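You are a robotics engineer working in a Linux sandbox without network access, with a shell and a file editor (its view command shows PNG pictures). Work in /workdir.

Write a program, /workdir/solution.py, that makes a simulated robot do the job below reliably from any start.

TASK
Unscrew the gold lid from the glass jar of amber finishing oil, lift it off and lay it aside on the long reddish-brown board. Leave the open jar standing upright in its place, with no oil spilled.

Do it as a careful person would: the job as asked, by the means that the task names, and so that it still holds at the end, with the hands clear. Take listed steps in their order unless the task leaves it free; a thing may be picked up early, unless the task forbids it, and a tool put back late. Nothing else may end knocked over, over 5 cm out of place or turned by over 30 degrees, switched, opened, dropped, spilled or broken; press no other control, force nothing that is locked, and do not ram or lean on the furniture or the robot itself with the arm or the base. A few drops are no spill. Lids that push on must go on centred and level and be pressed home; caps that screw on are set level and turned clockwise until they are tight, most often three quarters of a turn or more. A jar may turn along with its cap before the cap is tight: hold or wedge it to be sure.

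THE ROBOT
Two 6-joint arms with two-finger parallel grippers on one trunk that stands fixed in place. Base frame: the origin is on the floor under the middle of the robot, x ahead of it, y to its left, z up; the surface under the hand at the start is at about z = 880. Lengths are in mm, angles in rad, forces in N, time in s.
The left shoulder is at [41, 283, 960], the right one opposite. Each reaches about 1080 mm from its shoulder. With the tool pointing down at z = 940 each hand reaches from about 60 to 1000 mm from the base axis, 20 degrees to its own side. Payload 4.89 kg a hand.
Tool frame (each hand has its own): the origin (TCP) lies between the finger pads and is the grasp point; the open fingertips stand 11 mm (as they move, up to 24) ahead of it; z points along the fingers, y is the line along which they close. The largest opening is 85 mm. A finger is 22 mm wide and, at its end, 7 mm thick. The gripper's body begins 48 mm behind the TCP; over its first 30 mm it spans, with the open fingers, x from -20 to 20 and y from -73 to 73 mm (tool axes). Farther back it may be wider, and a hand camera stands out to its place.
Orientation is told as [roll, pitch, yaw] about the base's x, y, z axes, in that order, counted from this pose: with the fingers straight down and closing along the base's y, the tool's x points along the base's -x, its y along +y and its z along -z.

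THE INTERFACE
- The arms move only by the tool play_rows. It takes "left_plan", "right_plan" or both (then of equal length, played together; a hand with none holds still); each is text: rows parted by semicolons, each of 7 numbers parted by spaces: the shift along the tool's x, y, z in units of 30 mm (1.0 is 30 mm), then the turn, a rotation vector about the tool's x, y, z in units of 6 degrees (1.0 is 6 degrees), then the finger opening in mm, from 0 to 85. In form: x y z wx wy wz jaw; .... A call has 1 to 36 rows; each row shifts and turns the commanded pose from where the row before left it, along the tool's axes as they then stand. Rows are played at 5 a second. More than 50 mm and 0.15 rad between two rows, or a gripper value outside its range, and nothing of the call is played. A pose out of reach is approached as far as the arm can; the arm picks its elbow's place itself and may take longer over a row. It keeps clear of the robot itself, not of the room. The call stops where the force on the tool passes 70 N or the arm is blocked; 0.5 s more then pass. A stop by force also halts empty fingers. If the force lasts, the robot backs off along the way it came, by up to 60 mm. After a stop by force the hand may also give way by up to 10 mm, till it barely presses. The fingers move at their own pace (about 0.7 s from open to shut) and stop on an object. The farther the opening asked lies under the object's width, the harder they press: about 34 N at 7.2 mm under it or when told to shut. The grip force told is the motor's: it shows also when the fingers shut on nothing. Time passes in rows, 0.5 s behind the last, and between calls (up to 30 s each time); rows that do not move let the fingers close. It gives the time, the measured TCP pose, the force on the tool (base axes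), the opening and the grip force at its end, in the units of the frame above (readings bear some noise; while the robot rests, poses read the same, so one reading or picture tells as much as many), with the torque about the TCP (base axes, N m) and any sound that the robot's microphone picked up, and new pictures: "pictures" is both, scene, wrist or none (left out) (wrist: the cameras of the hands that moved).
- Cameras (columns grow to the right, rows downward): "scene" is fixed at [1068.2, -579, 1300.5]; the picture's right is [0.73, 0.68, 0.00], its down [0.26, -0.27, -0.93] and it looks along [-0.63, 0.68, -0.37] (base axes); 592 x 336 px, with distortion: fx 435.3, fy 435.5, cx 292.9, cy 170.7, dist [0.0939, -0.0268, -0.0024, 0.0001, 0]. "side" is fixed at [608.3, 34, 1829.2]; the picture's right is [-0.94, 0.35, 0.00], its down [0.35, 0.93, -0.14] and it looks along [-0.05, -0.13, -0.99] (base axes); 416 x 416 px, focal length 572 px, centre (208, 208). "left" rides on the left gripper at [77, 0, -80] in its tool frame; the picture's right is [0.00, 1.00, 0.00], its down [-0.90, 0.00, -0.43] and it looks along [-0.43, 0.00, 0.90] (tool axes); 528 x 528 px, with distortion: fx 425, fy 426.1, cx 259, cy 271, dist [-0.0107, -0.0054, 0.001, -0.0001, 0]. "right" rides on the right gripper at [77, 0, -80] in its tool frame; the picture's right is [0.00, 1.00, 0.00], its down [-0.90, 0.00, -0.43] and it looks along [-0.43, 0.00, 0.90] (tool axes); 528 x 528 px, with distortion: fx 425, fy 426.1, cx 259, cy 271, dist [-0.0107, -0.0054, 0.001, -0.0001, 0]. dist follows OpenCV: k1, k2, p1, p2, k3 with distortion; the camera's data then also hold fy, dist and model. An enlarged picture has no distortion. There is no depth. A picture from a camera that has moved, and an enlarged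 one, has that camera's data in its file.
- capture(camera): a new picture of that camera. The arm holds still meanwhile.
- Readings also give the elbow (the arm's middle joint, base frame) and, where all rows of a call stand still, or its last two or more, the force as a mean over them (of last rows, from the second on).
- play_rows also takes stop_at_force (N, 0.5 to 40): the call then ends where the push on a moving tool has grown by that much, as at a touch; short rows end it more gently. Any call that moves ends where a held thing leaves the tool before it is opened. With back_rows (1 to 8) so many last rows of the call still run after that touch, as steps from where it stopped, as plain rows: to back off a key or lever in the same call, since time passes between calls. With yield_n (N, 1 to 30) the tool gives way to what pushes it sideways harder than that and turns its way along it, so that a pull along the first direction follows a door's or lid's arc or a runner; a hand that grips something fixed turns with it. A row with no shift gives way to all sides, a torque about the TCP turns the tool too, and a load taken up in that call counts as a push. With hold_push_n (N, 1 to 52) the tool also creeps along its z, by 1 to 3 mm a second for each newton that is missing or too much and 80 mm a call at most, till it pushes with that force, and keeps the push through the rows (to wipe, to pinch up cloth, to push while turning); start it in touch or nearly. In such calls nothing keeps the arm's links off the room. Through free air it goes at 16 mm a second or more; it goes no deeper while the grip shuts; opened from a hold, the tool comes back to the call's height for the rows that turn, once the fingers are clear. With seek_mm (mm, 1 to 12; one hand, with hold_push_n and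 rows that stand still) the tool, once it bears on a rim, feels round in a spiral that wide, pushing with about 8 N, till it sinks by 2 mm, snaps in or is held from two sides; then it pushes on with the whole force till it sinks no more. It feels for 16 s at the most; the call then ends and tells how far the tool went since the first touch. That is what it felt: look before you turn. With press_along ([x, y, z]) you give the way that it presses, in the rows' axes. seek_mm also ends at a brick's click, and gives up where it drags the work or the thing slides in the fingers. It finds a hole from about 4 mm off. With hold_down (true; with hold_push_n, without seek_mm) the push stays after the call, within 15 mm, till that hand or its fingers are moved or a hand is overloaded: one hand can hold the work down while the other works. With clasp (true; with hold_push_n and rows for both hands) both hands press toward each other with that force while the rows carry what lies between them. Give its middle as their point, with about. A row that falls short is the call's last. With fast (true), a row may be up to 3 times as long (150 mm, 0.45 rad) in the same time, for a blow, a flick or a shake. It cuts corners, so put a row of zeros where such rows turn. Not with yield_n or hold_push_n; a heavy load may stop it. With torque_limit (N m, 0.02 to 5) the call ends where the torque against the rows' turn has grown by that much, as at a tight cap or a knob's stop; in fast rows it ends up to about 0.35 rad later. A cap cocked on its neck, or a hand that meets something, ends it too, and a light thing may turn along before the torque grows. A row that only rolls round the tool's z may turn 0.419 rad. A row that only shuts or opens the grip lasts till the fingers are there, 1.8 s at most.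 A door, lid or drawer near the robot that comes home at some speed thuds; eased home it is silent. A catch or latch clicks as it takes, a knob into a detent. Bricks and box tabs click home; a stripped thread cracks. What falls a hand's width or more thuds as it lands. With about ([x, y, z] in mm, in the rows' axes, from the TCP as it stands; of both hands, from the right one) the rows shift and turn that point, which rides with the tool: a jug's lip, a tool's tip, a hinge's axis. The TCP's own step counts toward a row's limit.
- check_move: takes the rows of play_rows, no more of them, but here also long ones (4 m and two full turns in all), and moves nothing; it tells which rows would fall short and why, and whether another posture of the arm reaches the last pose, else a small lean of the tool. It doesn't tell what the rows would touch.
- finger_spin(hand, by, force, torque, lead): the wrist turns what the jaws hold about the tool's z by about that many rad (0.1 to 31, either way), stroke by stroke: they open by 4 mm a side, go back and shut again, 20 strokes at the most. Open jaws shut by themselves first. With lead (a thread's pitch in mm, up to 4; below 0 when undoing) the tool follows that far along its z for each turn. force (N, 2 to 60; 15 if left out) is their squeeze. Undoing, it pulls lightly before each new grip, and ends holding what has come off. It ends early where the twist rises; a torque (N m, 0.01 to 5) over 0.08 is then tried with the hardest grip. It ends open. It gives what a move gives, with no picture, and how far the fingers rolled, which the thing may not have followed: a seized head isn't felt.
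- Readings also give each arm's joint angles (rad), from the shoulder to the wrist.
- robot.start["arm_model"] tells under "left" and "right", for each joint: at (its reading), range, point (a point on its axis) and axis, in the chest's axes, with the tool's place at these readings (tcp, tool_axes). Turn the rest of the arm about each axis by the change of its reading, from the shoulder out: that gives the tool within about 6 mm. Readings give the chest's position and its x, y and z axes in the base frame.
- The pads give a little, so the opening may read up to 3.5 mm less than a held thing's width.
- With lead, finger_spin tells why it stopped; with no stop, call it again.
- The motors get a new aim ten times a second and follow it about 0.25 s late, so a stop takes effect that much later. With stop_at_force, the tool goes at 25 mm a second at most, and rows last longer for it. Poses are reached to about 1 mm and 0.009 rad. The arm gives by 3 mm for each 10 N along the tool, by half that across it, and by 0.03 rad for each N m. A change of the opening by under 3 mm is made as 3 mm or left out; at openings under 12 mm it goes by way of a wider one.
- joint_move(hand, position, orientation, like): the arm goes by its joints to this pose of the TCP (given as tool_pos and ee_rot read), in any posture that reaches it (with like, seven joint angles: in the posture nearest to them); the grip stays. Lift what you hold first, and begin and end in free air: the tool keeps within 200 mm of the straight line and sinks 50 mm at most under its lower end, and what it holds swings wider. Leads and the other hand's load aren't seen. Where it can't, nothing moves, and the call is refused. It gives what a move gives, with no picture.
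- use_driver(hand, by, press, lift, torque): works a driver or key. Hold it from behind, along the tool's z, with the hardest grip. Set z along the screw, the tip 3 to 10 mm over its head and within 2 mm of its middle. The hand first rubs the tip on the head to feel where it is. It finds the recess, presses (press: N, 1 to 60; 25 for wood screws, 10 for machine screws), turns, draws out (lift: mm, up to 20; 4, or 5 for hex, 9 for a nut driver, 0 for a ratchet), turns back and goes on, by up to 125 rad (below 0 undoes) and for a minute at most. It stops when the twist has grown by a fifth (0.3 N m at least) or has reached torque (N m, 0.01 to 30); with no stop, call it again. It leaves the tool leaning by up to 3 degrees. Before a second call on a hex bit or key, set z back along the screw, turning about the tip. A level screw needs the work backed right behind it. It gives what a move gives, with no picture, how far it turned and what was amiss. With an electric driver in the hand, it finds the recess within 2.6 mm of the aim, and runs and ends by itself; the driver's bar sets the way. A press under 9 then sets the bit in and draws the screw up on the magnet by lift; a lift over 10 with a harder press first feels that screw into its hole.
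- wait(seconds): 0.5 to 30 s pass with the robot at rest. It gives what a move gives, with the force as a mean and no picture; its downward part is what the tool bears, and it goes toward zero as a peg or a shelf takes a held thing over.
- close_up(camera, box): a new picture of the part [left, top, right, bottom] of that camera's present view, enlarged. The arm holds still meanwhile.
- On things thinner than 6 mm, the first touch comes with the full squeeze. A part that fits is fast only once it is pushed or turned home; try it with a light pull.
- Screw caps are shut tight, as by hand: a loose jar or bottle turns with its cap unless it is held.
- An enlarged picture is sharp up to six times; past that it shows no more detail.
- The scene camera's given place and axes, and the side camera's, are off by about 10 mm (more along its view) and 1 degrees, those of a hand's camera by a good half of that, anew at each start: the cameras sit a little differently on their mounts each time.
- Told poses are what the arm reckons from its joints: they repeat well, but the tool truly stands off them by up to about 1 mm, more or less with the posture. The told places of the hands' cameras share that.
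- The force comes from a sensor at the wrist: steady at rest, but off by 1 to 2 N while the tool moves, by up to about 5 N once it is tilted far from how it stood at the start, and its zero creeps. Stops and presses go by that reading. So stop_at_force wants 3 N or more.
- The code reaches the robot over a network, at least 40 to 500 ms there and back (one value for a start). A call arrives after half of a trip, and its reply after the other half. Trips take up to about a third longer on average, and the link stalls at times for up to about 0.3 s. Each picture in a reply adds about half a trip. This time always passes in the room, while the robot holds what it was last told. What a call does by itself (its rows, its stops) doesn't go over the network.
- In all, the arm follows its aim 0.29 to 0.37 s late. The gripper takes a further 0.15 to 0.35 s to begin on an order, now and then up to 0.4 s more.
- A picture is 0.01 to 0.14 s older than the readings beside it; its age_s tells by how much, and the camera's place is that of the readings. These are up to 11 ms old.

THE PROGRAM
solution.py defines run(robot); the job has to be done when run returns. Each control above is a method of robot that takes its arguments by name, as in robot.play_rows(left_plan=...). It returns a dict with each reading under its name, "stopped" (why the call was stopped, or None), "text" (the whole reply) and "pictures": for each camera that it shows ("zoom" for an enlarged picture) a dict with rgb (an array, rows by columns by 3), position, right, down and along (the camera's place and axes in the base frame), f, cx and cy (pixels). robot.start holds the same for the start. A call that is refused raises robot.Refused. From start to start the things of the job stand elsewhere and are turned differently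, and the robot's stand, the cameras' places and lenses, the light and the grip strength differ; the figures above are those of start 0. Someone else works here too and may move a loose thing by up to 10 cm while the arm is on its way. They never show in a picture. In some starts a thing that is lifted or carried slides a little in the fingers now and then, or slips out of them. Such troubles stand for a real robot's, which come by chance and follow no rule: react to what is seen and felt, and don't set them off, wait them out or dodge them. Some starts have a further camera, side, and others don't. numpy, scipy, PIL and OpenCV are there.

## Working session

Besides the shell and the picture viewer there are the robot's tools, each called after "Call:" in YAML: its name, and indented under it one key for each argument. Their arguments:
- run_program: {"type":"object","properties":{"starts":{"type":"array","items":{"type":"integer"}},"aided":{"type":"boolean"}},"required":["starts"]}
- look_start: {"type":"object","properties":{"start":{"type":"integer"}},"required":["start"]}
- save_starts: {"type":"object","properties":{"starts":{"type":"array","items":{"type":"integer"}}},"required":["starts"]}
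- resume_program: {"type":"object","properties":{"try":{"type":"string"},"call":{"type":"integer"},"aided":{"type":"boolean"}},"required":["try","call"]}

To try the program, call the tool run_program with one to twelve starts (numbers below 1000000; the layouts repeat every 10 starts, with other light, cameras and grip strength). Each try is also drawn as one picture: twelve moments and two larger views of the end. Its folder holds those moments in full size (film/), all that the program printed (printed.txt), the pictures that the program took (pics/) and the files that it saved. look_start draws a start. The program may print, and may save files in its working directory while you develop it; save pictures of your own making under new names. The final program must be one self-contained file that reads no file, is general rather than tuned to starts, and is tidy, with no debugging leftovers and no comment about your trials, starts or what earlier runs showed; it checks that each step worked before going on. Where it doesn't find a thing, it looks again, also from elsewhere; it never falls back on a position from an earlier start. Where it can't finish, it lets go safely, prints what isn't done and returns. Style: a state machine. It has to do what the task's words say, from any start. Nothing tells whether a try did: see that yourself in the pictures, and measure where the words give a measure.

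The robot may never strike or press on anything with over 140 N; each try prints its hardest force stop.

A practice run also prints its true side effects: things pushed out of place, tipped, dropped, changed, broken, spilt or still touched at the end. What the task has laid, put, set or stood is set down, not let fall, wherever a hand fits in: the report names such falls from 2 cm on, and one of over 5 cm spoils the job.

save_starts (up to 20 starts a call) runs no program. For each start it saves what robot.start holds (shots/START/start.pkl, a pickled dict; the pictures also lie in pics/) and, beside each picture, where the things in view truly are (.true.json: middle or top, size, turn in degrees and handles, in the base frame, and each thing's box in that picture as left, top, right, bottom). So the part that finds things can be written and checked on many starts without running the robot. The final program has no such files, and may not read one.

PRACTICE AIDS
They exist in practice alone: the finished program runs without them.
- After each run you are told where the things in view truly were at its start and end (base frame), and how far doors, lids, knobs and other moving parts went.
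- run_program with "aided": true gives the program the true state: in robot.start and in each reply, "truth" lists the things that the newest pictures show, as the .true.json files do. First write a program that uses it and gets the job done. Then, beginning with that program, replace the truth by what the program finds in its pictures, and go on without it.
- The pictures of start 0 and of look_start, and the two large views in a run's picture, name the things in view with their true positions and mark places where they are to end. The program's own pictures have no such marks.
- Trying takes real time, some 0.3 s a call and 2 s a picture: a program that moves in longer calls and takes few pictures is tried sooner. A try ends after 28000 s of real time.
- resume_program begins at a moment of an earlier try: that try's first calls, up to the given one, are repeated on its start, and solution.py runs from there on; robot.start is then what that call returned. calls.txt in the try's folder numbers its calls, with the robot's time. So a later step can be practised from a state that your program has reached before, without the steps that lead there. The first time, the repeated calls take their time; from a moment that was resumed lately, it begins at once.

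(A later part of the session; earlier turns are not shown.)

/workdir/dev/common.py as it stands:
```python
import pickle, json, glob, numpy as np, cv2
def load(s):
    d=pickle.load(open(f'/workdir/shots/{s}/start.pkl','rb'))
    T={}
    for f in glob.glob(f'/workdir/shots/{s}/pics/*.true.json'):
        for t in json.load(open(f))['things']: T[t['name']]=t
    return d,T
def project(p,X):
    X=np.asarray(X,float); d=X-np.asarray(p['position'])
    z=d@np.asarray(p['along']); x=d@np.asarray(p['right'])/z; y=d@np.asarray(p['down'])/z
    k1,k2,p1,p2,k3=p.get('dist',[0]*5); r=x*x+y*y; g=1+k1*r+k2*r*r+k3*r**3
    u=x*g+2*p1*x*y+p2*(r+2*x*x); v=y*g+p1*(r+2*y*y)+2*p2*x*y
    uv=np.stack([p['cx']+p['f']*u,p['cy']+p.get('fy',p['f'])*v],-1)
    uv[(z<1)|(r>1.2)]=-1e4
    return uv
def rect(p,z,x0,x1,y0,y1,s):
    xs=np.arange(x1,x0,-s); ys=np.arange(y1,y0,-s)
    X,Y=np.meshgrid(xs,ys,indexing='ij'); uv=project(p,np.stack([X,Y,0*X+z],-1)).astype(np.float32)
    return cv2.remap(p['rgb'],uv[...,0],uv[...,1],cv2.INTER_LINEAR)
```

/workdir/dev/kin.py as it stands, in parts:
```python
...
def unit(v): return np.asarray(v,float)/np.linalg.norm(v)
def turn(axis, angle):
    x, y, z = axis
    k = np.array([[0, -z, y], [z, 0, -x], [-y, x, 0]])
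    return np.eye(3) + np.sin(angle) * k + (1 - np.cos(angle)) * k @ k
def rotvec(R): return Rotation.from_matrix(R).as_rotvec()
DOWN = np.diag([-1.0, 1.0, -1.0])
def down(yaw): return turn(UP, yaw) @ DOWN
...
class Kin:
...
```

```bash
cd /workdir; ls runs/002_start0 runs/002_start0/pics | grep -v json | tr '\n' ' '; head -c 13000 runs/002_start0/printed.txt | grep -v chest | sed 's/, / /g' | head -150
```

```text
runs/002_start0: calls.txt film film.png pics printed.txt solution.py  runs/002_start0/pics: 000_left.png 000_right.png 000_scene.png 000_side.png 002_left.png 002_scene.png 003_right.png 003_scene.png 004_right.png 005_right.png 007_left.png 007_scene.png 008_left.png 009_right.png 010_right.png 010_scene.png 012_zoom.png 013_left.png 014_right.png 049_right.png 049_scene.png 050_left.png 051_right.png 051_scene.png 052_right.png 052_scene.png [ 0.37  0.16  1.82  0.2  -1.51 -0.01]
time_s: 4.3
left_tool_pos: [602.9 46.6 1074.7]
left_ee_rot: [-0.007 1.359 2.698]
left_wrist_force: [-0.9 2.6 -0.2]
left_moment: [-0.1 -0.05 -0.3]
left_width: 85.0
left_grasp_force: 0.1
left_joint angles: [0.375 0.159 0.0 1.824 0.201 -1.511 -0.014]
left_elbow: [119.9 389.0 1379.9]
right_tool_pos: [544.1 -244.3 1149.5]
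right_ee_rot: [0.0 0.0 0.0]
right_wrist_force: [-0.5 0.4 -0.2]
right_moment: [-0.06 -0.06 0.01]
right_width: 85.0
right_grasp_force: 0.0
right_joint angles: [0.086 0.012 0.0 1.541 1.555 1.571 0.086]
right_elbow: [64.8 -413.1 1385.0]
pre aim [603.31  46.49 945.  ] t 6.0 None
     l [604.1 46.2 945.6] [-0.009 1.361 2.697] F [-1.3 3.1 -0.4] M [-0.12 -0.06 -0.33] w 85.0 0.0
     r [544.1 -244.3 1149.6] [0.0 -0.002 0.0] F [0.1 0.2 -0.7] M [-0.03 0.03 0.01] w 85.0 0.1
hover aim [ 703.    0. 1120.] t 8.9 None
     l [604.1 46.3 945.8] [-0.009 1.359 2.697] F [-0.7 2.9 -0.1] M [-0.1 -0.02 -0.35] w 85.0 0.0
     r [702.9 0.9 1118.8] [-0.005 0.0 -0.435] F [0.3 0.3 -0.2] M [-0.03 0.03 -0.01] w 85.0 0.0
hover aim [ 703.    0. 1120.] t 12.1 None
     l [604.1 46.3 945.9] [-0.009 1.359 2.697] F [-0.5 2.7 -0.2] M [-0.1 -0.03 -0.34] w 85.0 0.0
     r [703.4 -1.0 1120.7] [0.0 -0.005 1.133] F [-0.2 0.0 -0.8] M [0.01 -0.03 0.0] w 85.0 0.0
hover aim [ 703.    0. 1120.] t 15.3 None
     l [604.2 46.3 945.8] [-0.009 1.359 2.697] F [-0.6 2.6 -0.3] M [-0.1 -0.04 -0.31] w 85.0 0.1
     r [703.1 -0.2 1119.2] [0.0 -0.005 2.705] F [0.3 -0.2 -0.6] M [0.03 0.05 -0.01] w 85.0 0.0
time_s: 15.3
left_tool_pos: [604.2 46.3 945.8]
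left_ee_rot: [-0.009 1.359 2.697]
left_wrist_force: [-0.6 2.6 -0.3]
left_moment: [-0.1 -0.04 -0.31]
left_width: 85.0
left_grasp_force: 0.1
left_joint angles: [0.375 0.339 0.0 1.981 0.538 -1.513 -0.014]
left_elbow: [188.9 361.9 1361.1]
right_tool_pos: [703.1 -0.2 1119.2]
right_ee_rot: [0.0 -0.005 2.705]
right_wrist_force: [0.3 -0.2 -0.6]
right_moment: [0.03 0.05 -0.01]
right_width: 85.0
right_grasp_force: 0.0
right_joint angles: [0.401 0.695 0.0 0.684 1.375 1.567 -2.304]
right_elbow: [308.0 -307.0 1286.9]
right joints allow a turn about the tool's z of: [5.236 -0.698]
in aim [703.   0. 945.] t 17.7 None
     l [702.9 -0.2 945.2] [0.007 1.367 2.712] F [-1.3 2.8 -0.4] M [-0.12 -0.06 -0.3] w 85.0 0.1
     r [703.0 -0.2 1119.5] [0.0 -0.005 2.702] F [0.0 0.3 -0.3] M [-0.02 0.0 -0.01] w 85.0 0.1
grip 0 t 20.2 None
     l [702.8 -0.1 945.2] [0.007 1.367 2.712] F [-2.1 3.2 -0.2] M [-0.08 -0.07 -0.28] w 67.5 33.7
     r [703.1 -0.3 1119.4] [0.0 -0.005 2.702] F [0.3 0.4 -0.4] M [-0.05 0.05 0.0] w 85.0 0.1
hover aim [ 703.    0. 1040.] t 22.1 None
     l [702.8 -0.0 945.2] [0.007 1.367 2.712] F [-1.6 2.5 -0.4] M [-0.16 -0.08 -0.32] w 67.5 34.3
     r [703.1 0.3 1040.2] [0.0 0.002 2.004] F [0.0 -0.4 0.2] M [0.06 0.01 -0.01] w 85.0 0.0
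down aim [703.   0. 997.] t 24.6 None
     l [702.7 -0.0 945.2] [0.007 1.367 2.712] F [-2.4 3.4 -0.2] M [-0.15 -0.03 -0.31] w 67.5 33.3
     r [703.3 -0.1 996.8] [0.0 0.002 2.007] F [-0.3 0.2 -0.3] M [-0.03 -0.05 0.01] w 85.0 0.0
grip 0 t 27.0 None
     l [702.9 -0.0 945.2] [0.007 1.367 2.712] F [-1.1 3.8 0.0] M [-0.11 0.04 -0.36] w 67.5 34.1
     r [703.1 -0.4 997.3] [0.002 0.002 2.006] F [-0.4 0.6 0.2] M [-0.07 0.01 0.0] w 67.9 33.8
turn t 28.5 None
     l [702.9 0.2 945.3] [0.004 1.367 2.728] F [-1.7 3.1 -0.4] M [-0.04 -0.19 0.28] w 67.5 33.5
     r [703.1 -0.1 997.6] [0.002 0.0 2.131] F [1.0 1.1 0.0] M [-0.08 0.08 -0.62] w 67.9 34.2
turn t 29.4 None
     l [702.9 0.1 945.2] [0.005 1.367 2.723] F [-1.1 3.3 0.0] M [-0.15 0.21 0.08] w 67.5 33.6
     r [703.1 -0.2 997.6] [0.002 0.002 2.274] F [-0.1 0.1 2.1] M [0.02 -0.06 -0.41] w 67.9 33.7
turn t 30.5 None
     l [702.7 -0.2 945.2] [0.005 1.368 2.71] F [-0.5 3.5 -0.2] M [-0.13 0.06 -0.25] w 67.5 34.1
     r [703.0 -0.4 997.8] [0.002 0.002 2.562] F [0.9 0.4 3.0] M [-0.1 0.11 -0.07] w 67.9 33.9
turn t 32.5 None
     l [702.6 -0.1 945.2] [0.007 1.369 2.716] F [-2.3 2.9 -0.1] M [-0.11 -0.17 -0.25] w 67.5 34.0
     r [702.8 -0.2 998.0] [0.004 0.002 -2.88] F [0.7 0.0 3.2] M [0.0 0.1 -0.07] w 67.9 33.8
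pull t 34.2 None
     l [703.1 -0.4 946.1] [0.011 1.368 2.716] F [-1.0 3.3 2.8] M [-0.13 -0.01 -0.29] w 67.5 33.6
     r [703.0 -0.1 998.9] [0.004 0.002 -2.882] F [0.2 -0.3 -6.8] M [-0.02 0.01 -0.04] w 67.9 33.4
back t 35.5 None
     l [703.0 0.1 945.4] [0.007 1.368 2.714] F [-0.5 3.9 -0.1] M [-0.22 -0.21 -0.27] w 67.5 33.7
     r [703.1 -0.2 998.2] [0.004 0.002 -2.882] F [-1.2 -0.5 1.7] M [-0.01 -0.06 -0.03] w 67.9 33.8
grip 85 t 37.0 None
     l [702.9 0.1 945.4] [0.007 1.368 2.712] F [-0.8 3.5 -0.4] M [-0.18 -0.16 -0.29] w 67.5 33.9
     r [703.1 -0.1 996.8] [0.004 0.002 -2.882] F [-0.3 0.1 0.2] M [-0.01 -0.04 0.0] w 84.6 0.0
reset aim [703.    0.  997.7] t 39.7 None
     l [702.8 -0.0 945.4] [0.007 1.368 2.712] F [-1.4 3.6 -0.5] M [-0.14 -0.13 -0.34] w 67.5 33.9
     r [703.2 -0.2 997.7] [0.002 0.002 2.009] F [0.0 0.3 -0.5] M [-0.04 0.01 -0.01] w 84.6 0.1
grip 0 t 41.9 None
     l [702.9 -0.0 945.4] [0.005 1.368 2.71] F [-2.8 3.2 -0.2] M [0.02 -0.37 -0.37] w 67.5 33.6
     r [703.1 -0.5 997.9] [0.002 -0.002 2.011] F [2.0 0.0 -0.7] M [-0.14 0.39 0.02] w 67.9 34.0
turn t 43.6 None
     l [702.9 -0.0 945.5] [-0.004 1.368 2.704] F [0.7 2.9 -0.3] M [-0.18 -0.03 -0.29] w 67.5 34.0
     r [702.7 -0.3 998.4] [0.002 0.0 2.705] F [-1.0 -0.6 1.2] M [-0.26 0.1 -0.02] w 67.9 33.4
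turn t 45.3 None
     l [702.9 0.1 945.4] [0.007 1.367 2.714] F [1.9 2.4 -0.4] M [-0.12 -0.21 -0.25] w 67.5 33.6
     r [702.8 -0.2 998.8] [0.004 0.0 -2.878] F [-0.1 0.0 2.3] M [-0.11 0.03 -0.09] w 67.9 33.2
pull t 47.0 None
     l [702.9 -0.2 946.2] [0.0 1.366 2.707] F [-0.7 2.8 2.5] M [-0.08 -0.03 -0.3] w 67.5 33.7
     r [702.8 -0.6 999.7] [0.004 0.0 -2.88] F [0.3 -0.1 -6.6] M [-0.08 0.01 -0.03] w 67.9 33.4
back t 49.2 None
     l [702.9 0.1 945.4] [0.005 1.367 2.712] F [-0.1 3.2 -0.3] M [-0.12 -0.15 -0.3] w 67.5 33.3
     r [703.0 -0.2 998.7] [0.005 0.0 -2.88] F [0.4 0.5 4.6] M [-0.22 0.17 -0.01] w 67.9 32.9
grip 85 t 52.0 None
     l [702.7 -0.0 945.4] [0.005 1.367 2.712] F [-1.5 3.8 -0.1] M [-0.09 -0.08 -0.33] w 67.5 33.1
     r [702.9 -0.1 1000.0] [-0.002 -0.003 -2.88] F [0.0 0.3 -0.2] M [-0.03 -0.01 -0.03] w 85.0 0.1
reset aim [703.    0.  998.4] t 54.7 None
     l [702.7 -0.0 945.4] [0.007 1.366 2.713] F [-0.7 2.9 -0.2] M [-0.05 0.03 -0.33] w 67.5 34.0
     r [703.3 0.1 995.8] [0.0 0.0 2.007] F [0.7 0.4 -0.2] M [-0.06 0.11 -0.02] w 85.0 0.0
grip 0 t 57.0 None
     l [702.8 -0.0 945.4] [0.007 1.366 2.713] F [-0.8 3.5 -0.4] M [-0.11 -0.12 -0.29] w 67.5 33.9
     r [703.0 -0.0 996.0] [0.002 0.0 2.009] F [0.4 -0.3 -0.1] M [-0.04 0.09 -0.02] w 65.9 34.0
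turn t 58.8 None
     l [702.9 0.1 945.5] [0.01 1.366 2.719] F [-0.2 3.5 -0.4] M [-0.12 -0.04 -0.24] w 67.5 33.8
     r [702.8 0.1 996.5] [0.002 0.0 2.704] F [-1.9 -1.8 3.1] M [-0.03 0.08 -0.09] w 65.9 34.2
turn t 60.5 None
     l [702.8 0.1 945.4] [0.009 1.366 2.716] F [-1.6 3.8 0.0] M [-0.11 -0.03 -0.24] w 67.5 34.2
     r [702.7 -0.2 996.9] [0.002 0.0 -2.88] F [-1.2 -1.9 2.4] M [-0.03 0.12 -0.07] w 65.9 34.0
pull t 62.2 None
     l [703.1 -0.1 946.2] [0.009 1.368 2.714] F [0.0 3.6 2.8] M [-0.1 -0.02 -0.29] w 67.5 33.6
     r [702.9 -0.6 998.1] [0.002 0.002 -2.88] F [-0.1 -1.3 -6.6] M [0.03 0.1 -0.06] w 65.9 33.8
back t 63.5 None
     l [703.0 -0.0 945.2] [0.005 1.368 2.712] F [0.9 3.5 0.6] M [-0.07 0.06 -0.32] w 67.5 33.7
     r [702.8 -0.2 996.9] [0.002 0.002 -2.88] F [0.3 0.1 1.0] M [-0.04 0.15 -0.06] w 65.9 33.5
grip 85 t 65.3 None
     l [702.7 -0.1 945.2] [0.005 1.368 2.711] F [-0.7 2.8 0.7] M [-0.11 0.08 -0.35] w 67.5 33.6
     r [702.8 -0.4 996.1] [0.002 0.002 -2.88] F [0.4 -0.1 -0.1] M [0.03 0.06 -0.01] w 85.0 0.1
reset aim [703.    0.  999.1] t 68.0 None
     l [702.7 -0.0 945.2] [0.007 1.368 2.712] F [-1.7 3.2 -0.1] M [-0.1 -0.06 -0.35] w 67.5 33.8
     r [702.8 0.3 999.0] [0.0 0.0 2.009] F [0.5 0.4 0.1] M [-0.06 0.07 -0.02] w 85.0 0.2
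grip 0 t 70.3 None
     l [702.8 0.1 945.2] [0.005 1.368 2.712] F [-0.2 3.5 -0.3] M [-0.1 -0.08 -0.34] w 67.5 34.0
     r [702.6 0.3 999.3] [0.002 0.0 2.007] F [-0.6 1.1 2.5] M [-0.06 0.08 -0.01] w 67.9 33.4
turn t 72.0 None
     l [702.8 -0.0 945.2] [0.003 1.368 2.711] F [-0.3 3.4 -0.1] M [-0.11 -0.03 -0.34] w 67.5 34.3
     r [702.6 0.1 999.9] [-0.002 0.002 2.702] F [-0.1 0.7 1.9] M [-0.09 0.06 -0.02] w 67.9 33.9
turn t 73.8 None
     l [702.8 -0.0 945.2] [0.005 1.368 2.712] F [-0.6 3.8 -0.1] M [-0.1 -0.03 -0.35] w 67.5 34.0
     r [703.0 -0.3 999.8] [0.002 -0.002 -2.88] F [-0.2 0.1 2.5] M [-0.08 0.02 -0.02] w 67.9 33.7
pull t 75.5 None
     l [702.9 0.1 945.3] [0.009 1.366 2.714] F [0.1 3.8 0.0] M [-0.12 0.0 -0.34] w 67.5 33.6
     r [702.9 -0.2 1003.1] [0.0 -0.003 -2.882] F [-0.9 -0.9 -1.3] M [-0.02 0.07 0.0] w 67.9 33.2
lift aim [ 702.9   -0.2 1038.1] t 77.6 None
     l [702.8 0.1 945.2] [0.005 1.369 2.71] F [0.9 3.6 -0.1] M [-0.05 0.05 -0.4] w 67.5 33.1
     r [702.7 0.0 1038.4] [-0.002 -0.004 -2.881] F [0.0 0.2 -1.3] M [-0.04 0.02 -0.01] w 67.9 33.4
time_s: 77.6
left_tool_pos: [702.8 0.1 945.2]
left_ee_rot: [0.005 1.369 2.71]
left_wrist_force: [0.9 3.6 -0.1]
left_moment: [-0.05 0.05 -0.4]
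left_width: 67.5
```

View /workdir/runs/002_start0/film.png

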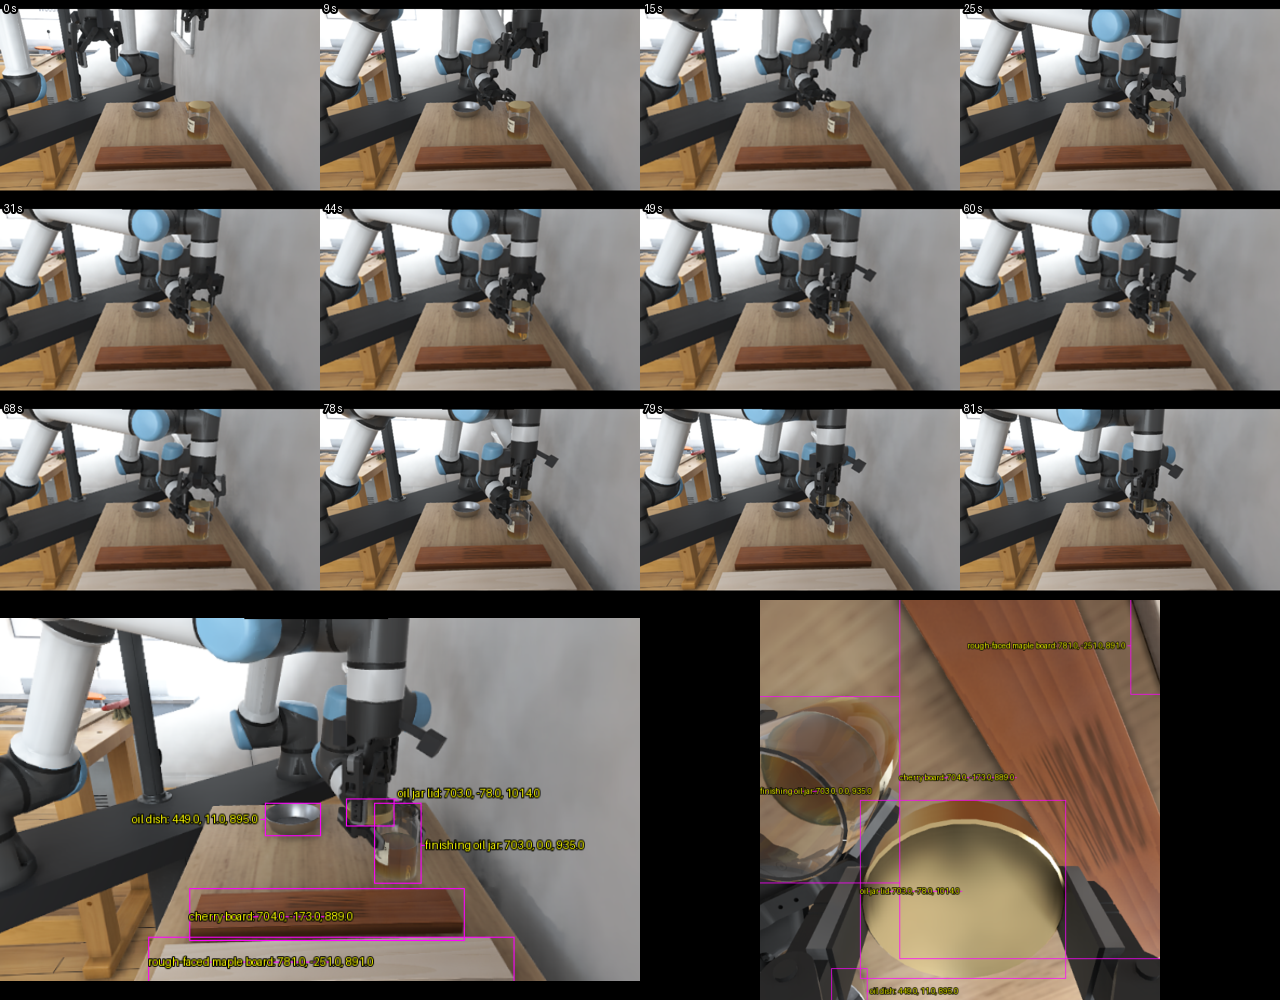

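```bash
cd /workdir; cat > dev/sheet.py <<'E'
import sys,cv2,numpy as np,os
def sheet(files,out,cols=4,h=450):
    ims=[]
    for f in files:
        im=cv2.imread(f) if isinstance(f,str) else f
        s=h/max(im.shape[:2]); im=cv2.resize(im,None,fx=s,fy=s,interpolation=cv2.INTER_AREA)
        im=np.pad(im,((0,h-im.shape[0]),(0,h-im.shape[1]),(0,0)))
        if isinstance(f,str): cv2.putText(im,f.split('/')[-3][-9:]+' '+os.path.basename(f)[:-4],(3,14),0,.45,(255,0,255),1)
        ims.append(im)
    while len(ims)%cols: ims.append(ims[0]*0)
    cv2.imwrite(out,np.vstack([np.hstack(ims[i:i+cols]) for i in range(0,len(ims),cols)]))
if __name__=='__main__': sheet(sys.argv[4:],sys.argv[1],int(sys.argv[2]),int(sys.argv[3]))
E
P=runs/002_start0/pics; python3 dev/sheet.py dev/a.png 4 420 $P/002_left.png $P/003_right.png $P/004_right.png $P/005_right.png $P/008_left.png $P/009_right.png $P/010_right.png $P/012_zoom.png $P/013_left.png $P/014_right.png $P/049_right.png $P/050_left.png
```

```text
(no output)
```

View /workdir/dev/a.png

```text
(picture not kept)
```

```bash
cd /workdir; ls . dev runs; cat runs/002_start0/calls.txt | cut -c1-150 | head -12; ls runs/002_start0/pics | head -20; cat runs/002_start0/pics/003_right.json
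```

```text
.:
dev
pics
runs
shots
solution.py
start0

dev:
a.png
common.py
kin.py
sheet.py
sheet0.png
sheet4.png
sheet8.png
wall.png

runs:
002_start0
1 4.3 s joint_move
2 6.0 s play_rows
3 8.9 s play_rows
4 12.1 s play_rows
5 15.3 s play_rows
6 17.7 s play_rows
7 20.2 s play_rows
8 22.1 s play_rows
9 24.6 s play_rows
10 27.0 s play_rows
11 27.1 s close_up
12 27.3 s capture
000_left.json
000_left.png
000_right.json
000_right.png
000_scene.json
000_scene.png
000_side.json
000_side.png
002_left.json
002_left.png
002_scene.json
002_scene.png
003_right.json
003_right.png
003_scene.json
003_scene.png
004_right.json
004_right.png
005_right.json
005_right.png
{"position": [633.8, 33.3, 1197.7], "right": [0.4195, 0.9077, -0.0054], "down": [0.8205, -0.3766, 0.4302], "along": [0.3885, -0.1849, -0.9028], "f": 425.0, "cx": 259.0, "cy": 271.0, "fy": 426.1, "dist": [-0.0107, -0.0054, 0.001, -0.0001, 0], "model": "radial", "age_s": 0.042}
```

```bash
cd /workdir; cat dev/kin.py > solution.py; cat >> solution.py <<'E'
def aim(p,target):
    along=np.array([-.4295,0,.903]); R=DOWN
    for _ in range(4):
        v=unit(target-(p+R@[77,0,-80])); a=DOWN@along; ax=np.cross(a,v)
        R=turn(unit(ax),np.arctan2(np.linalg.norm(ax),a@v))@DOWN
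    return R
class X:
    def __init__(s,robot):
        s.r=robot; s.now=robot.start; s.K={a:Kin(robot.start,a) for a in ('left','right')}
    def pose(s,a): return np.array(s.now[a+'_tool_pos']), Rotation.from_euler('xyz',s.now[a+'_ee_rot']).as_matrix()@DOWN
    def go(s,a,p,R,step=30,**k):
        p0,R0=s.pose(a); w=rotvec(R0.T@R); n=int(max(np.linalg.norm(p-p0)/step,np.linalg.norm(w)/.14))+1
        rows=[[*((R0@Rotation.from_rotvec(w*i/n).as_matrix()).T@(p-p0)/n/30),*(np.degrees(w)/n/6),85] for i in range(n)]
        s.now=s.r.play_rows(**{a+'_plan':'; '.join(' '.join('%.4f'%v for v in r) for r in rows)},**k)
        print(a,np.round(s.pose(a)[0]-p,1),s.now['stopped'])
def run(robot):
    x=X(robot); T={t['name']:t for t in robot.start['truth']}
    j=np.array(T['oil jar lid']['centre'][:2])
    mid=(x.pose('left')[0]+x.pose('right')[0])/2
    tg=np.array([620,mid[1]*.7,880])
    for a,sg in (('left',1),('right',-1)):
        p=np.array([430,tg[1]+sg*190,1330.]); x.go(a,p,aim(p,tg+[0,sg*50,0]))
    robot.capture(camera='left'); robot.capture(camera='right')
    a='left' if j[1]>100 else 'right'
    x.go(a,np.r_[j,1120],down(0),pictures='wrist')
    x.go(a,np.r_[j,1120],down(2 if a=='right' else -2),pictures='wrist')
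E
```

```text
(no output)
```

Call:
run_program:
  starts: [0,1,2,3,4,5,6,7,8,9]
  aided: true

```text
start 0: the program ran to its end; ended at 12 s after 6 calls; force stops 0; side effects: none; picture: runs/003_start0/film.png
truly, at the start (base frame, mm): finishing oil jar middle [703.0, 0.0, 935.0], turned 61.0 degrees; cherry board middle [704.0, -173.0, 889.0], turned 45.0 degrees; waxing block middle [580.0, 170.0, 892.0], turned 45.0 degrees; oil jar lid middle [703.0, 0.0, 986.0], turned 61.0 degrees; rough-faced maple board middle [781.0, -251.0, 891.0], turned 45.0 degrees; oiling block middle [764.0, -410.0, 893.0], turned 135.0 degrees; oil dish middle [449.0, 11.0, 895.0], turned 45.0 degrees; top finishing chest drawer middle [697.0, -251.0, 748.0], slid to 0.0 (shut 0.0, open 373.0)
truly, at the end (base frame, mm): finishing oil jar middle [703.0, 0.0, 935.0], turned 61.0 degrees; cherry board middle [704.0, -173.0, 889.0], turned 45.0 degrees; oil jar lid middle [703.0, 0.0, 986.0], turned 61.0 degrees; waxing block middle [580.0, 170.0, 892.0], turned 45.0 degrees; oil dish middle [449.0, 11.0, 895.0], turned 45.0 degrees; rough-faced maple board middle [781.0, -251.0, 891.0], turned 45.0 degrees; beeswax block middle [961.0, -212.0, 893.0], turned 135.0 degrees; top finishing chest drawer middle [697.0, -251.0, 748.0], slid to 0.0 (shut 0.0, open 373.0)
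truly, parts that move: top finishing chest drawer slides from 0 (shut) to 373 (open) mm: 0 at the start, 0 to 0 on the way, 0 at the end
left [-0.1 -0.2 -0.2] None
right [-0.5  0.2 -0.1] None
right [-0.9  1.4 -0.4] None
right [ 0.2  0.2 -0.5] None

start 1: the program ran to its end; ended at 12 s after 6 calls; force stops 0; side effects: none; picture: runs/003_start1/film.png
truly, at the start (base frame, mm): finishing oil jar middle [576.0, -78.0, 935.0], turned -137.0 degrees; cherry board middle [704.0, -103.0, 889.0], turned 45.0 degrees; oil jar lid middle [576.0, -78.0, 986.0], turned -137.0 degrees; oil dish middle [449.0, 81.0, 895.0], turned 45.0 degrees; oiling block middle [764.0, -339.0, 893.0], turned 135.0 degrees; waxing block middle [580.0, 240.0, 892.0], turned 45.0 degrees; rough-faced maple board middle [781.0, -180.0, 891.0], turned 45.0 degrees; top finishing chest drawer middle [697.0, -180.0, 748.0], slid to 0.0 (shut 0.0, open 373.0)
truly, at the end (base frame, mm): finishing oil jar middle [576.0, -78.0, 935.0], turned -137.0 degrees; cherry board middle [704.0, -103.0, 889.0], turned 45.0 degrees; oil jar lid middle [576.0, -78.0, 986.0], turned -137.0 degrees; oil dish middle [449.0, 81.0, 895.0], turned 45.0 degrees; rough-faced maple board middle [781.0, -180.0, 891.0], turned 45.0 degrees; waxing block middle [580.0, 240.0, 892.0], turned 45.0 degrees; oiling block middle [764.0, -339.0, 893.0], turned 135.0 degrees; top finishing chest drawer middle [697.0, -180.0, 748.0], slid to 0.0 (shut 0.0, open 373.0)
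truly, parts that move: top finishing chest drawer slides from 0 (shut) to 373 (open) mm: 0 at the start, 0 to 0 on the way, 0 at the end
left [0.1 0.2 0. ] None
right [-0.8 -0.2  0.4] None
right [-0.9  0.8 -0.9] None
right [ 0.3 -0.6  1. ] None

start 2: the program ran to its end; ended at 11 s after 6 calls; force stops 0; side effects: none; picture: runs/003_start2/film.png
truly, at the start (base frame, mm): finishing oil jar middle [525.0, -42.0, 935.0], turned -167.0 degrees; cherry board middle [653.0, -79.0, 889.0], turned 43.0 degrees; oil jar lid middle [525.0, -42.0, 986.0], turned -167.0 degrees; waxing block middle [580.0, 240.0, 892.0], turned 45.0 degrees; oil dish middle [449.0, 81.0, 895.0], turned 45.0 degrees; oiling block middle [764.0, -339.0, 893.0], turned 135.0 degrees; rough-faced maple board middle [781.0, -180.0, 891.0], turned 45.0 degrees
truly, at the end (base frame, mm): finishing oil jar middle [525.0, -42.0, 935.0], turned -167.0 degrees; cherry board middle [653.0, -79.0, 889.0], turned 43.0 degrees; oil jar lid middle [525.0, -42.0, 986.0], turned -167.0 degrees; oil dish middle [449.0, 81.0, 895.0], turned 45.0 degrees; waxing block middle [580.0, 240.0, 892.0], turned 45.0 degrees; rough-faced maple board middle [781.0, -180.0, 891.0], turned 45.0 degrees; top finishing chest drawer middle [697.0, -180.0, 748.0], slid to 0.0 (shut 0.0, open 373.0); oiling block middle [764.0, -339.0, 893.0], turned 135.0 degrees
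truly, parts that move: top finishing chest drawer slides from 0 (shut) to 373 (open) mm: 0 at the start, 0 to 0 on the way, 0 at the end
left [-0.1  0.1  0. ] None
right [-0.5  0.1  0.2] None
right [-0.2  1.4  0.6] None
right [ 0.5 -0.9  0.5] None

start 3: the program ran to its end; ended at 13 s after 6 calls; force stops 0; side effects: none; picture: runs/003_start3/film.png
truly, at the start (base frame, mm): finishing oil jar middle [635.0, 49.0, 935.0], turned 108.0 degrees; cherry board middle [632.0, -235.0, 889.0], turned -129.0 degrees; waxing block middle [580.0, 170.0, 892.0], turned 45.0 degrees; oil jar lid middle [635.0, 49.0, 986.0], turned 108.0 degrees; oil dish middle [449.0, 11.0, 895.0], turned 45.0 degrees
truly, at the end (base frame, mm): finishing oil jar middle [635.0, 49.0, 935.0], turned 108.0 degrees; cherry board middle [632.0, -235.0, 889.0], turned -129.0 degrees; oil jar lid middle [635.0, 49.0, 986.0], turned 108.0 degrees; waxing block middle [580.0, 170.0, 892.0], turned 45.0 degrees; oil dish middle [449.0, 11.0, 895.0], turned 45.0 degrees; rough-faced maple board middle [781.0, -251.0, 891.0], turned 45.0 degrees
left [-0.8  0.1  0.1] None
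right [ 0.5  0.2 -0.4] None
right [-0.2  0.7  0.6] None
right [-0.1  0.8  1.1] None

start 4: the program ran to its end; ended at 12 s after 6 calls; force stops 0; side effects: none; picture: runs/003_start4/film.png
truly, at the start (base frame, mm): finishing oil jar middle [526.0, -86.0, 935.0], turned -46.0 degrees; cherry board middle [739.0, -138.0, 889.0], turned 45.0 degrees; oil jar lid middle [526.0, -86.0, 986.0], turned -46.0 degrees; waxing block middle [615.0, 205.0, 892.0], turned 45.0 degrees; oil dish middle [484.0, 46.0, 895.0], turned 45.0 degrees; oiling block middle [799.0, -375.0, 893.0], turned 135.0 degrees; rough-faced maple board middle [817.0, -216.0, 891.0], turned 45.0 degrees
truly, at the end (base frame, mm): finishing oil jar middle [526.0, -86.0, 935.0], turned -46.0 degrees; cherry board middle [739.0, -138.0, 889.0], turned 45.0 degrees; oil jar lid middle [526.0, -86.0, 986.0], turned -46.0 degrees; oil dish middle [484.0, 46.0, 895.0], turned 45.0 degrees; waxing block middle [615.0, 205.0, 892.0], turned 45.0 degrees; rough-faced maple board middle [817.0, -216.0, 891.0], turned 45.0 degrees; top finishing chest drawer middle [732.0, -215.0, 748.0], slid to 0.0 (shut 0.0, open 373.0)
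truly, parts that move: top finishing chest drawer slides from 0 (shut) to 373 (open) mm: 0 at the start, 0 to 0 on the way, 0 at the end
left [-0.3  0.4  0.2] None
right [-0.3 -0.1  0.6] None
right [-0.6  1.2 -0.9] None
right [ 0.1 -0.4  1.1] None

start 5: the program ran to its end; ended at 13 s after 6 calls; force stops 0; side effects: none; picture: runs/003_start5/film.png
truly, at the start (base frame, mm): finishing oil jar middle [710.0, 225.0, 935.0], turned 80.0 degrees; cherry board middle [739.0, -67.0, 889.0], turned 45.0 degrees; oil dish middle [484.0, 117.0, 895.0], turned 45.0 degrees; waxing block middle [615.0, 276.0, 892.0], turned 45.0 degrees; oil jar lid middle [710.0, 225.0, 986.0], turned 80.0 degrees
truly, at the end (base frame, mm): finishing oil jar middle [710.0, 225.0, 935.0], turned 80.0 degrees; cherry board middle [739.0, -67.0, 889.0], turned 45.0 degrees; oil jar lid middle [710.0, 225.0, 986.0], turned 80.0 degrees; waxing block middle [615.0, 276.0, 892.0], turned 45.0 degrees; oil dish middle [484.0, 117.0, 895.0], turned 45.0 degrees; rough-faced maple board middle [817.0, -145.0, 891.0], turned 45.0 degrees
left [-0.6 -0.  -0.1] None
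right [ 0.  -0.1  0.7] None
left [-1.1 -0.7  0.2] None
left [ 0.7  0.3 -0.1] None

start 6: the program ran to its end; ended at 13 s after 6 calls; force stops 0; side effects: none; picture: runs/003_start6/film.png
truly, at the start (base frame, mm): finishing oil jar middle [450.0, -79.0, 935.0], turned -10.0 degrees; cherry board middle [706.0, -16.0, 889.0], turned -128.0 degrees; oil jar lid middle [450.0, -79.0, 986.0], turned -10.0 degrees; oil dish middle [449.0, 81.0, 895.0], turned 45.0 degrees; waxing block middle [580.0, 240.0, 892.0], turned 45.0 degrees; oiling block middle [764.0, -339.0, 893.0], turned 135.0 degrees; rough-faced maple board middle [781.0, -180.0, 891.0], turned 45.0 degrees
truly, at the end (base frame, mm): finishing oil jar middle [450.0, -79.0, 935.0], turned -10.0 degrees; cherry board middle [706.0, -16.0, 889.0], turned -128.0 degrees; oil jar lid middle [450.0, -79.0, 986.0], turned -10.0 degrees; oil dish middle [449.0, 81.0, 895.0], turned 45.0 degrees; waxing block middle [580.0, 240.0, 892.0], turned 45.0 degrees; rough-faced maple board middle [781.0, -180.0, 891.0], turned 45.0 degrees
left [0.5 0.4 0.4] None
right [-0.7  0.6  0. ] None
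right [0.  0.8 0.9] None
right [ 0.  -0.1 -0.8] None

start 7: the program ran to its end; ended at 14 s after 6 calls; force stops 0; side effects: none; picture: runs/003_start7/film.png
truly, at the start (base frame, mm): finishing oil jar middle [415.0, -38.0, 935.0], turned -51.0 degrees; cherry board middle [683.0, -78.0, 889.0], turned -154.0 degrees; oil jar lid middle [415.0, -38.0, 986.0], turned -51.0 degrees; oil dish middle [449.0, 81.0, 895.0], turned 45.0 degrees; waxing block middle [580.0, 240.0, 892.0], turned 45.0 degrees; rough-faced maple board middle [781.0, -180.0, 891.0], turned 45.0 degrees; oiling block middle [764.0, -339.0, 893.0], turned 135.0 degrees
truly, at the end (base frame, mm): finishing oil jar middle [415.0, -38.0, 935.0], turned -51.0 degrees; cherry board middle [683.0, -78.0, 889.0], turned -154.0 degrees; oil jar lid middle [415.0, -38.0, 986.0], turned -51.0 degrees; oil dish middle [449.0, 81.0, 895.0], turned 45.0 degrees; waxing block middle [580.0, 240.0, 892.0], turned 45.0 degrees
left [-0.7 -0.5  0.4] None
right [-0.2  0.2  0. ] None
right [-0.2 -0.4  0. ] None
right [-0.4 -0.6  0.2] None

start 8: the program ran to its end; ended at 12 s after 6 calls; force stops 0; side effects: none; picture: runs/003_start8/film.png
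truly, at the start (base frame, mm): finishing oil jar middle [591.0, -88.0, 935.0], turned -6.0 degrees; cherry board middle [709.0, -158.0, 889.0], turned 40.0 degrees; oil dish middle [484.0, 46.0, 895.0], turned 45.0 degrees; oil jar lid middle [591.0, -88.0, 986.0], turned -6.0 degrees; waxing block middle [615.0, 205.0, 892.0], turned 45.0 degrees; oiling block middle [799.0, -375.0, 893.0], turned 135.0 degrees
truly, at the end (base frame, mm): finishing oil jar middle [591.0, -88.0, 935.0], turned -6.0 degrees; cherry board middle [709.0, -158.0, 889.0], turned 40.0 degrees; oil jar lid middle [591.0, -88.0, 986.0], turned -6.0 degrees; oil dish middle [484.0, 46.0, 895.0], turned 45.0 degrees; rough-faced maple board middle [817.0, -216.0, 891.0], turned 45.0 degrees; waxing block middle [615.0, 205.0, 892.0], turned 45.0 degrees; top finishing chest drawer middle [732.0, -215.0, 748.0], slid to 0.0 (shut 0.0, open 373.0); oiling block middle [799.0, -375.0, 893.0], turned 135.0 degrees
truly, parts that move: top finishing chest drawer slides from 0 (shut) to 373 (open) mm: 0 at the start, 0 to 0 on the way, 0 at the end
left [ 0.  -0.3  0. ] None
right [-0.9 -0.1  0.3] None
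right [0.3 0.8 0.7] None
right [0.3 0.  0.6] None

start 9: the program ran to its end; ended at 11 s after 6 calls; force stops 0; side effects: none; picture: runs/003_start9/film.png
truly, at the start (base frame, mm): finishing oil jar middle [610.0, 27.0, 935.0], turned 101.0 degrees; cherry board middle [687.0, -105.0, 889.0], turned 60.0 degrees; oil jar lid middle [610.0, 27.0, 986.0], turned 101.0 degrees; waxing block middle [580.0, 170.0, 892.0], turned 45.0 degrees; oil dish middle [449.0, 11.0, 895.0], turned 45.0 degrees; rough-faced maple board middle [781.0, -251.0, 891.0], turned 45.0 degrees; oiling block middle [764.0, -410.0, 893.0], turned 135.0 degrees
truly, at the end (base frame, mm): finishing oil jar middle [610.0, 27.0, 935.0], turned 101.0 degrees; cherry board middle [687.0, -105.0, 889.0], turned 60.0 degrees; oil jar lid middle [610.0, 27.0, 986.0], turned 101.0 degrees; waxing block middle [580.0, 170.0, 892.0], turned 45.0 degrees; oil dish middle [449.0, 11.0, 895.0], turned 45.0 degrees; rough-faced maple board middle [781.0, -251.0, 891.0], turned 45.0 degrees
left [ 0.   0.2 -0.2] None
right [ 0.8 -0.4  0. ] None
right [-0.5  0.   0.3] None
right [-0.3 -0.3 -0.1] None
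```

```bash
cd /workdir; ls runs/003_start0/pics/*.png | tr '\n' ' '; python3 dev/sheet.py dev/a.png 6 280 $(for s in 0 1 2 3 4 5 6 7 8; do echo runs/003_start$s/pics/00[1-9]_left.png | cut -d' ' -f1; echo runs/003_start$s/pics/00[1-9]_right.png | cut -d' ' -f1; done)
```

```text
runs/003_start0/pics/000_left.png runs/003_start0/pics/000_right.png runs/003_start0/pics/000_scene.png runs/003_start0/pics/000_side.png runs/003_start0/pics/003_left.png runs/003_start0/pics/004_right.png runs/003_start0/pics/005_right.png runs/003_start0/pics/007_right.png 
```

View /workdir/dev/a.png

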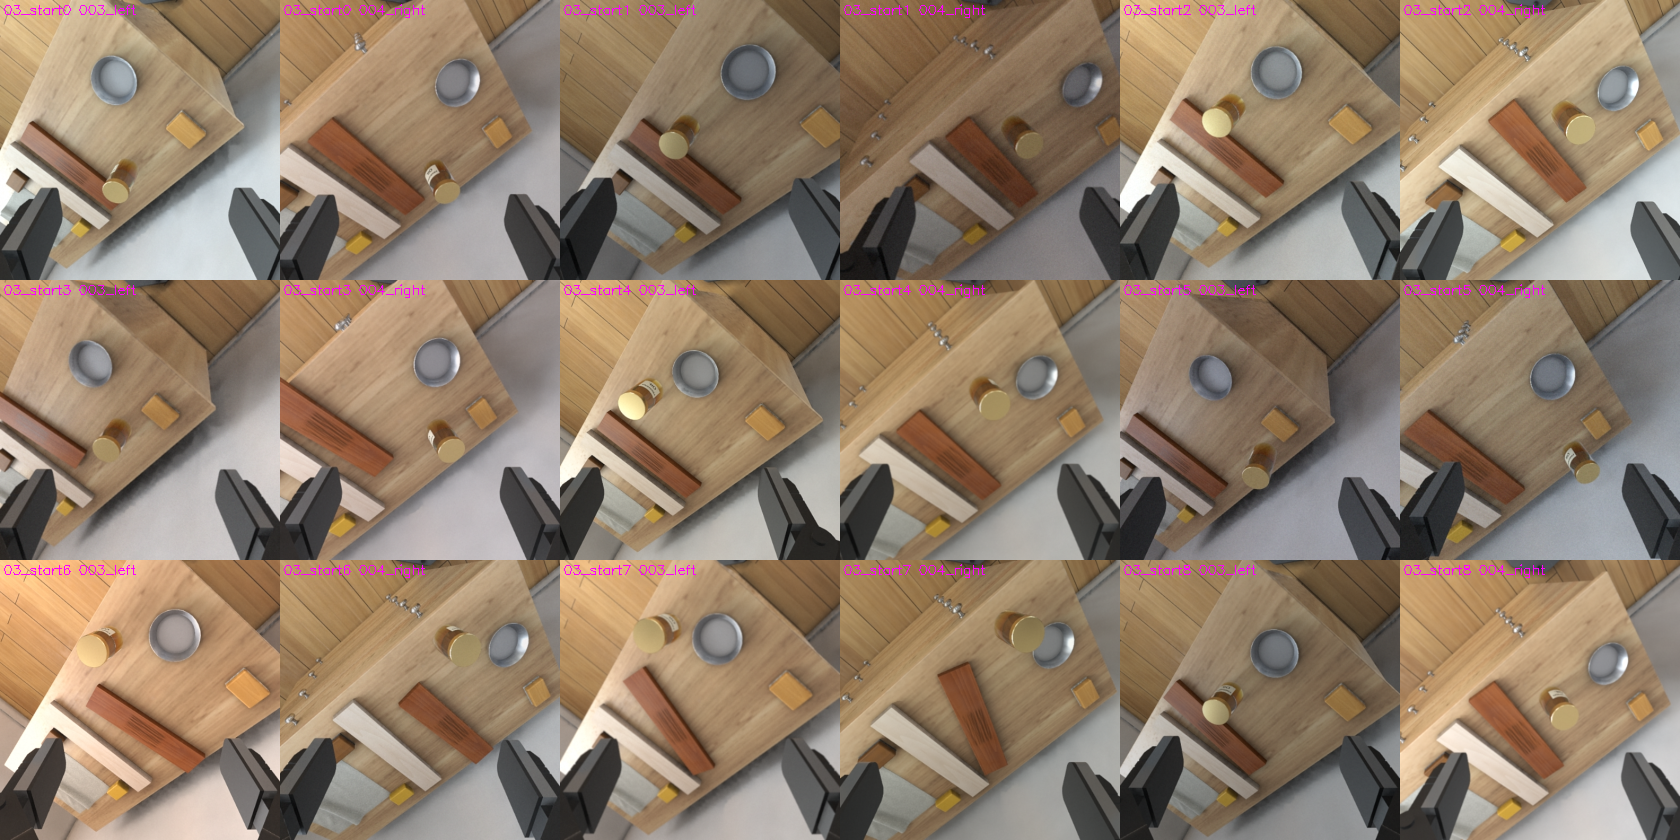

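```bash
cd /workdir/dev; cat >> common.py <<'E'
def pic(f):
    p=json.load(open(f[:-4]+'.json')); p={k:(np.array(v) if isinstance(v,list) else v) for k,v in p.items()}
    p['rgb']=cv2.imread(f)[...,::-1].copy(); return p
E
python3 -c "
from common import *
np.set_printoptions(precision=2,suppress=True,linewidth=220,sign=' ',floatmode='fixed')
def col(p,X):
    uv=project(p,X).round().astype(int); ok=(uv>=0).all(1)&(uv<527).all(1)
    if ok.sum()<5: return np.full(3,np.nan)
    c=np.log(np.median(p['rgb'][uv[ok,1],uv[ok,0]],0)+8.); return np.array([c[1],c[0]-c[1],c[2]-c[1]])
rng=np.random.default_rng(0); o=np.c_[rng.uniform(-1,1,(200,2)),np.zeros(200)]
for s in range(10):
    d,T=load(s); j=np.array(T['oil jar lid']['centre'])+[0,0,7]; b=np.array(T['cherry board']['centre'])+[0,0,10]; w=np.array(T['waxing block']['centre']); a=np.radians(T['cherry board']['yaw']); u=np.array([np.cos(a),np.sin(a),0])
    for f in sorted(glob.glob(f'../runs/003_start{s}/pics/00[1-5]*.png')):
        p=pic(f); t=col(p,w*[1,1,0]+[-20,-200,880]+o*150)
        c=np.log(p['rgb'][60:330,100:430].reshape(-1,3)+8.); m=np.median(np.c_[c[:,1],c[:,0]-c[:,1],c[:,2]-c[:,1]],0)
        print(s,f[-13:-8],t,'mid',(m-t)[1:],'lid',col(p,j+o*18)-t,'brd',col(p,b+o*20+o[:,:1]*u*130)-t,'wall',col(p,w+[250,50,0]+o*40)-t)
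"
```

```text
0 /003_ [ 5.09  0.10 -0.20] mid [ 0.02 -0.01] lid [ 0.07 -0.02 -0.14] brd [-0.42  0.23 -0.03] wall [ 0.31 -0.14  0.22]
0 004_r [ 4.88  0.17 -0.21] mid [ 0.01 -0.02] lid [ 0.10 -0.03 -0.13] brd [-0.54  0.32 -0.16] wall [ 0.29 -0.16  0.22]
0 005_r [ 5.02  0.18 -0.24] mid [ 0.00  0.00] lid [ 0.11 -0.04 -0.12] brd [-0.47  0.26 -0.06] wall [ 0.32 -0.16  0.25]
1 /003_ [ 4.73  0.13 -0.22] mid [ 0.01  0.01] lid [ 0.25 -0.05 -0.09] brd [-0.52  0.30 -0.10] wall [-0.31 -0.18  0.25]
1 004_r [ 4.57  0.18 -0.21] mid [ 0.02 -0.04] lid [ 0.16 -0.04 -0.13] brd [-0.53  0.32 -0.17] wall [-0.54 -0.15  0.24]
1 005_r [ 4.68  0.19 -0.25] mid [ 0.00  0.01] lid [ 0.05 -0.02 -0.09] brd [-0.54  0.30 -0.09] wall [ nan  nan  nan]
2 /003_ [ 4.96  0.13 -0.24] mid [ 0.01  0.01] lid [ 0.42 -0.07 -0.05] brd [-0.42  0.28 -0.06] wall [-0.29 -0.17  0.26]
2 004_r [ 5.02  0.11 -0.21] mid [ 0.02 -0.02] lid [ 0.19 -0.02 -0.12] brd [-0.47  0.31 -0.15] wall [ 0.36 -0.14  0.23]
2 005_r [ 5.00  0.12 -0.23] mid [ 0.01  0.00] lid [ 0.02 -0.02 -0.12] brd [-0.49  0.31 -0.12] wall [ nan  nan  nan]
3 /003_ [ 4.99  0.13 -0.22] mid [ 0.05 -0.01] lid [ 0.03  0.02 -0.13] brd [-0.02  0.05  0.14] wall [ 0.29 -0.11  0.21]
3 004_r [ 4.95  0.18 -0.20] mid [ 0.01 -0.02] lid [ 0.13 -0.03 -0.13] brd [-0.46  0.31 -0.17] wall [ 0.29 -0.15  0.22]
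4 /003_ [ 4.95  0.17 -0.26] mid [ 0.00 -0.01] lid [ 0.54 -0.10 -0.05] brd [-0.45  0.27 -0.07] wall [-0.36 -0.15  0.19]
4 004_r [ 4.88  0.17 -0.26] mid [ 0.01 -0.01] lid [ 0.14 -0.04 -0.12] brd [-0.54  0.31 -0.13] wall [-0.54 -0.15  0.22]
4 005_r [ 4.93  0.17 -0.26] mid [-0.00 -0.00] lid [ 0.06 -0.03 -0.12] brd [-0.51  0.29 -0.09] wall [ nan  nan  nan]
5 /003_ [ 4.77  0.14 -0.17] mid [ 0.02 -0.01] lid [ 0.08 -0.01 -0.14] brd [-0.38  0.23 -0.02] wall [ 0.30 -0.15  0.21]
5 004_r [ 4.81  0.13 -0.19] mid [-0.01 -0.00] lid [ 0.11 -0.04 -0.12] brd [-0.52  0.30 -0.13] wall [ 0.32 -0.17  0.23]
6 /003_ [ 5.04  0.23 -0.27] mid [ 0.00  0.00] lid [ 0.33 -0.06 -0.06] brd [-0.45  0.30 -0.14] wall [-0.30 -0.15  0.22]
6 004_r [ 4.89  0.14 -0.23] mid [ 0.02 -0.00] lid [ 0.14 -0.03 -0.11] brd [-0.51  0.31 -0.14] wall [-0.20 -0.16  0.24]
7 /003_ [ 4.96  0.18 -0.25] mid [ 0.00 -0.00] lid [ 0.21 -0.06 -0.09] brd [-0.42  0.28 -0.06] wall [-0.35 -0.18  0.24]
7 004_r [ 4.83  0.16 -0.26] mid [ 0.01 -0.00] lid [ 0.07 -0.04 -0.12] brd [-0.51  0.32 -0.16] wall [ 0.30 -0.17  0.25]
8 /003_ [ 4.73  0.14 -0.23] mid [ 0.01  0.00] lid [ 0.44 -0.07 -0.05] brd [-0.44  0.27 -0.04] wall [-0.35 -0.19  0.25]
8 004_r [ 4.99  0.16 -0.22] mid [ 0.02 -0.03] lid [ 0.17 -0.03 -0.13] brd [-0.45  0.30 -0.16] wall [-0.50 -0.16  0.22]
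8 005_r [ 5.04  0.17 -0.23] mid [-0.00 -0.00] lid [ 0.06 -0.03 -0.11] brd [-0.44  0.28 -0.11] wall [ nan  nan  nan]
9 /003_ [ 4.97  0.07 -0.22] mid [ 0.03  0.03] lid [ 0.10 -0.00 -0.09] brd [-0.47  0.29 -0.01] wall [ 0.35 -0.13  0.25]
9 004_r [ 4.66  0.09 -0.16] mid [ 0.02 -0.03] lid [ 0.22 -0.02 -0.15] brd [-0.47  0.33 -0.16] wall [ 0.42 -0.14  0.21]
9 005_r [ 4.71  0.13 -0.19] mid [-0.01 -0.01] lid [ 0.18 -0.05 -0.13] brd [-0.47  0.28 -0.09] wall [-0.60 -0.18  0.22]
```

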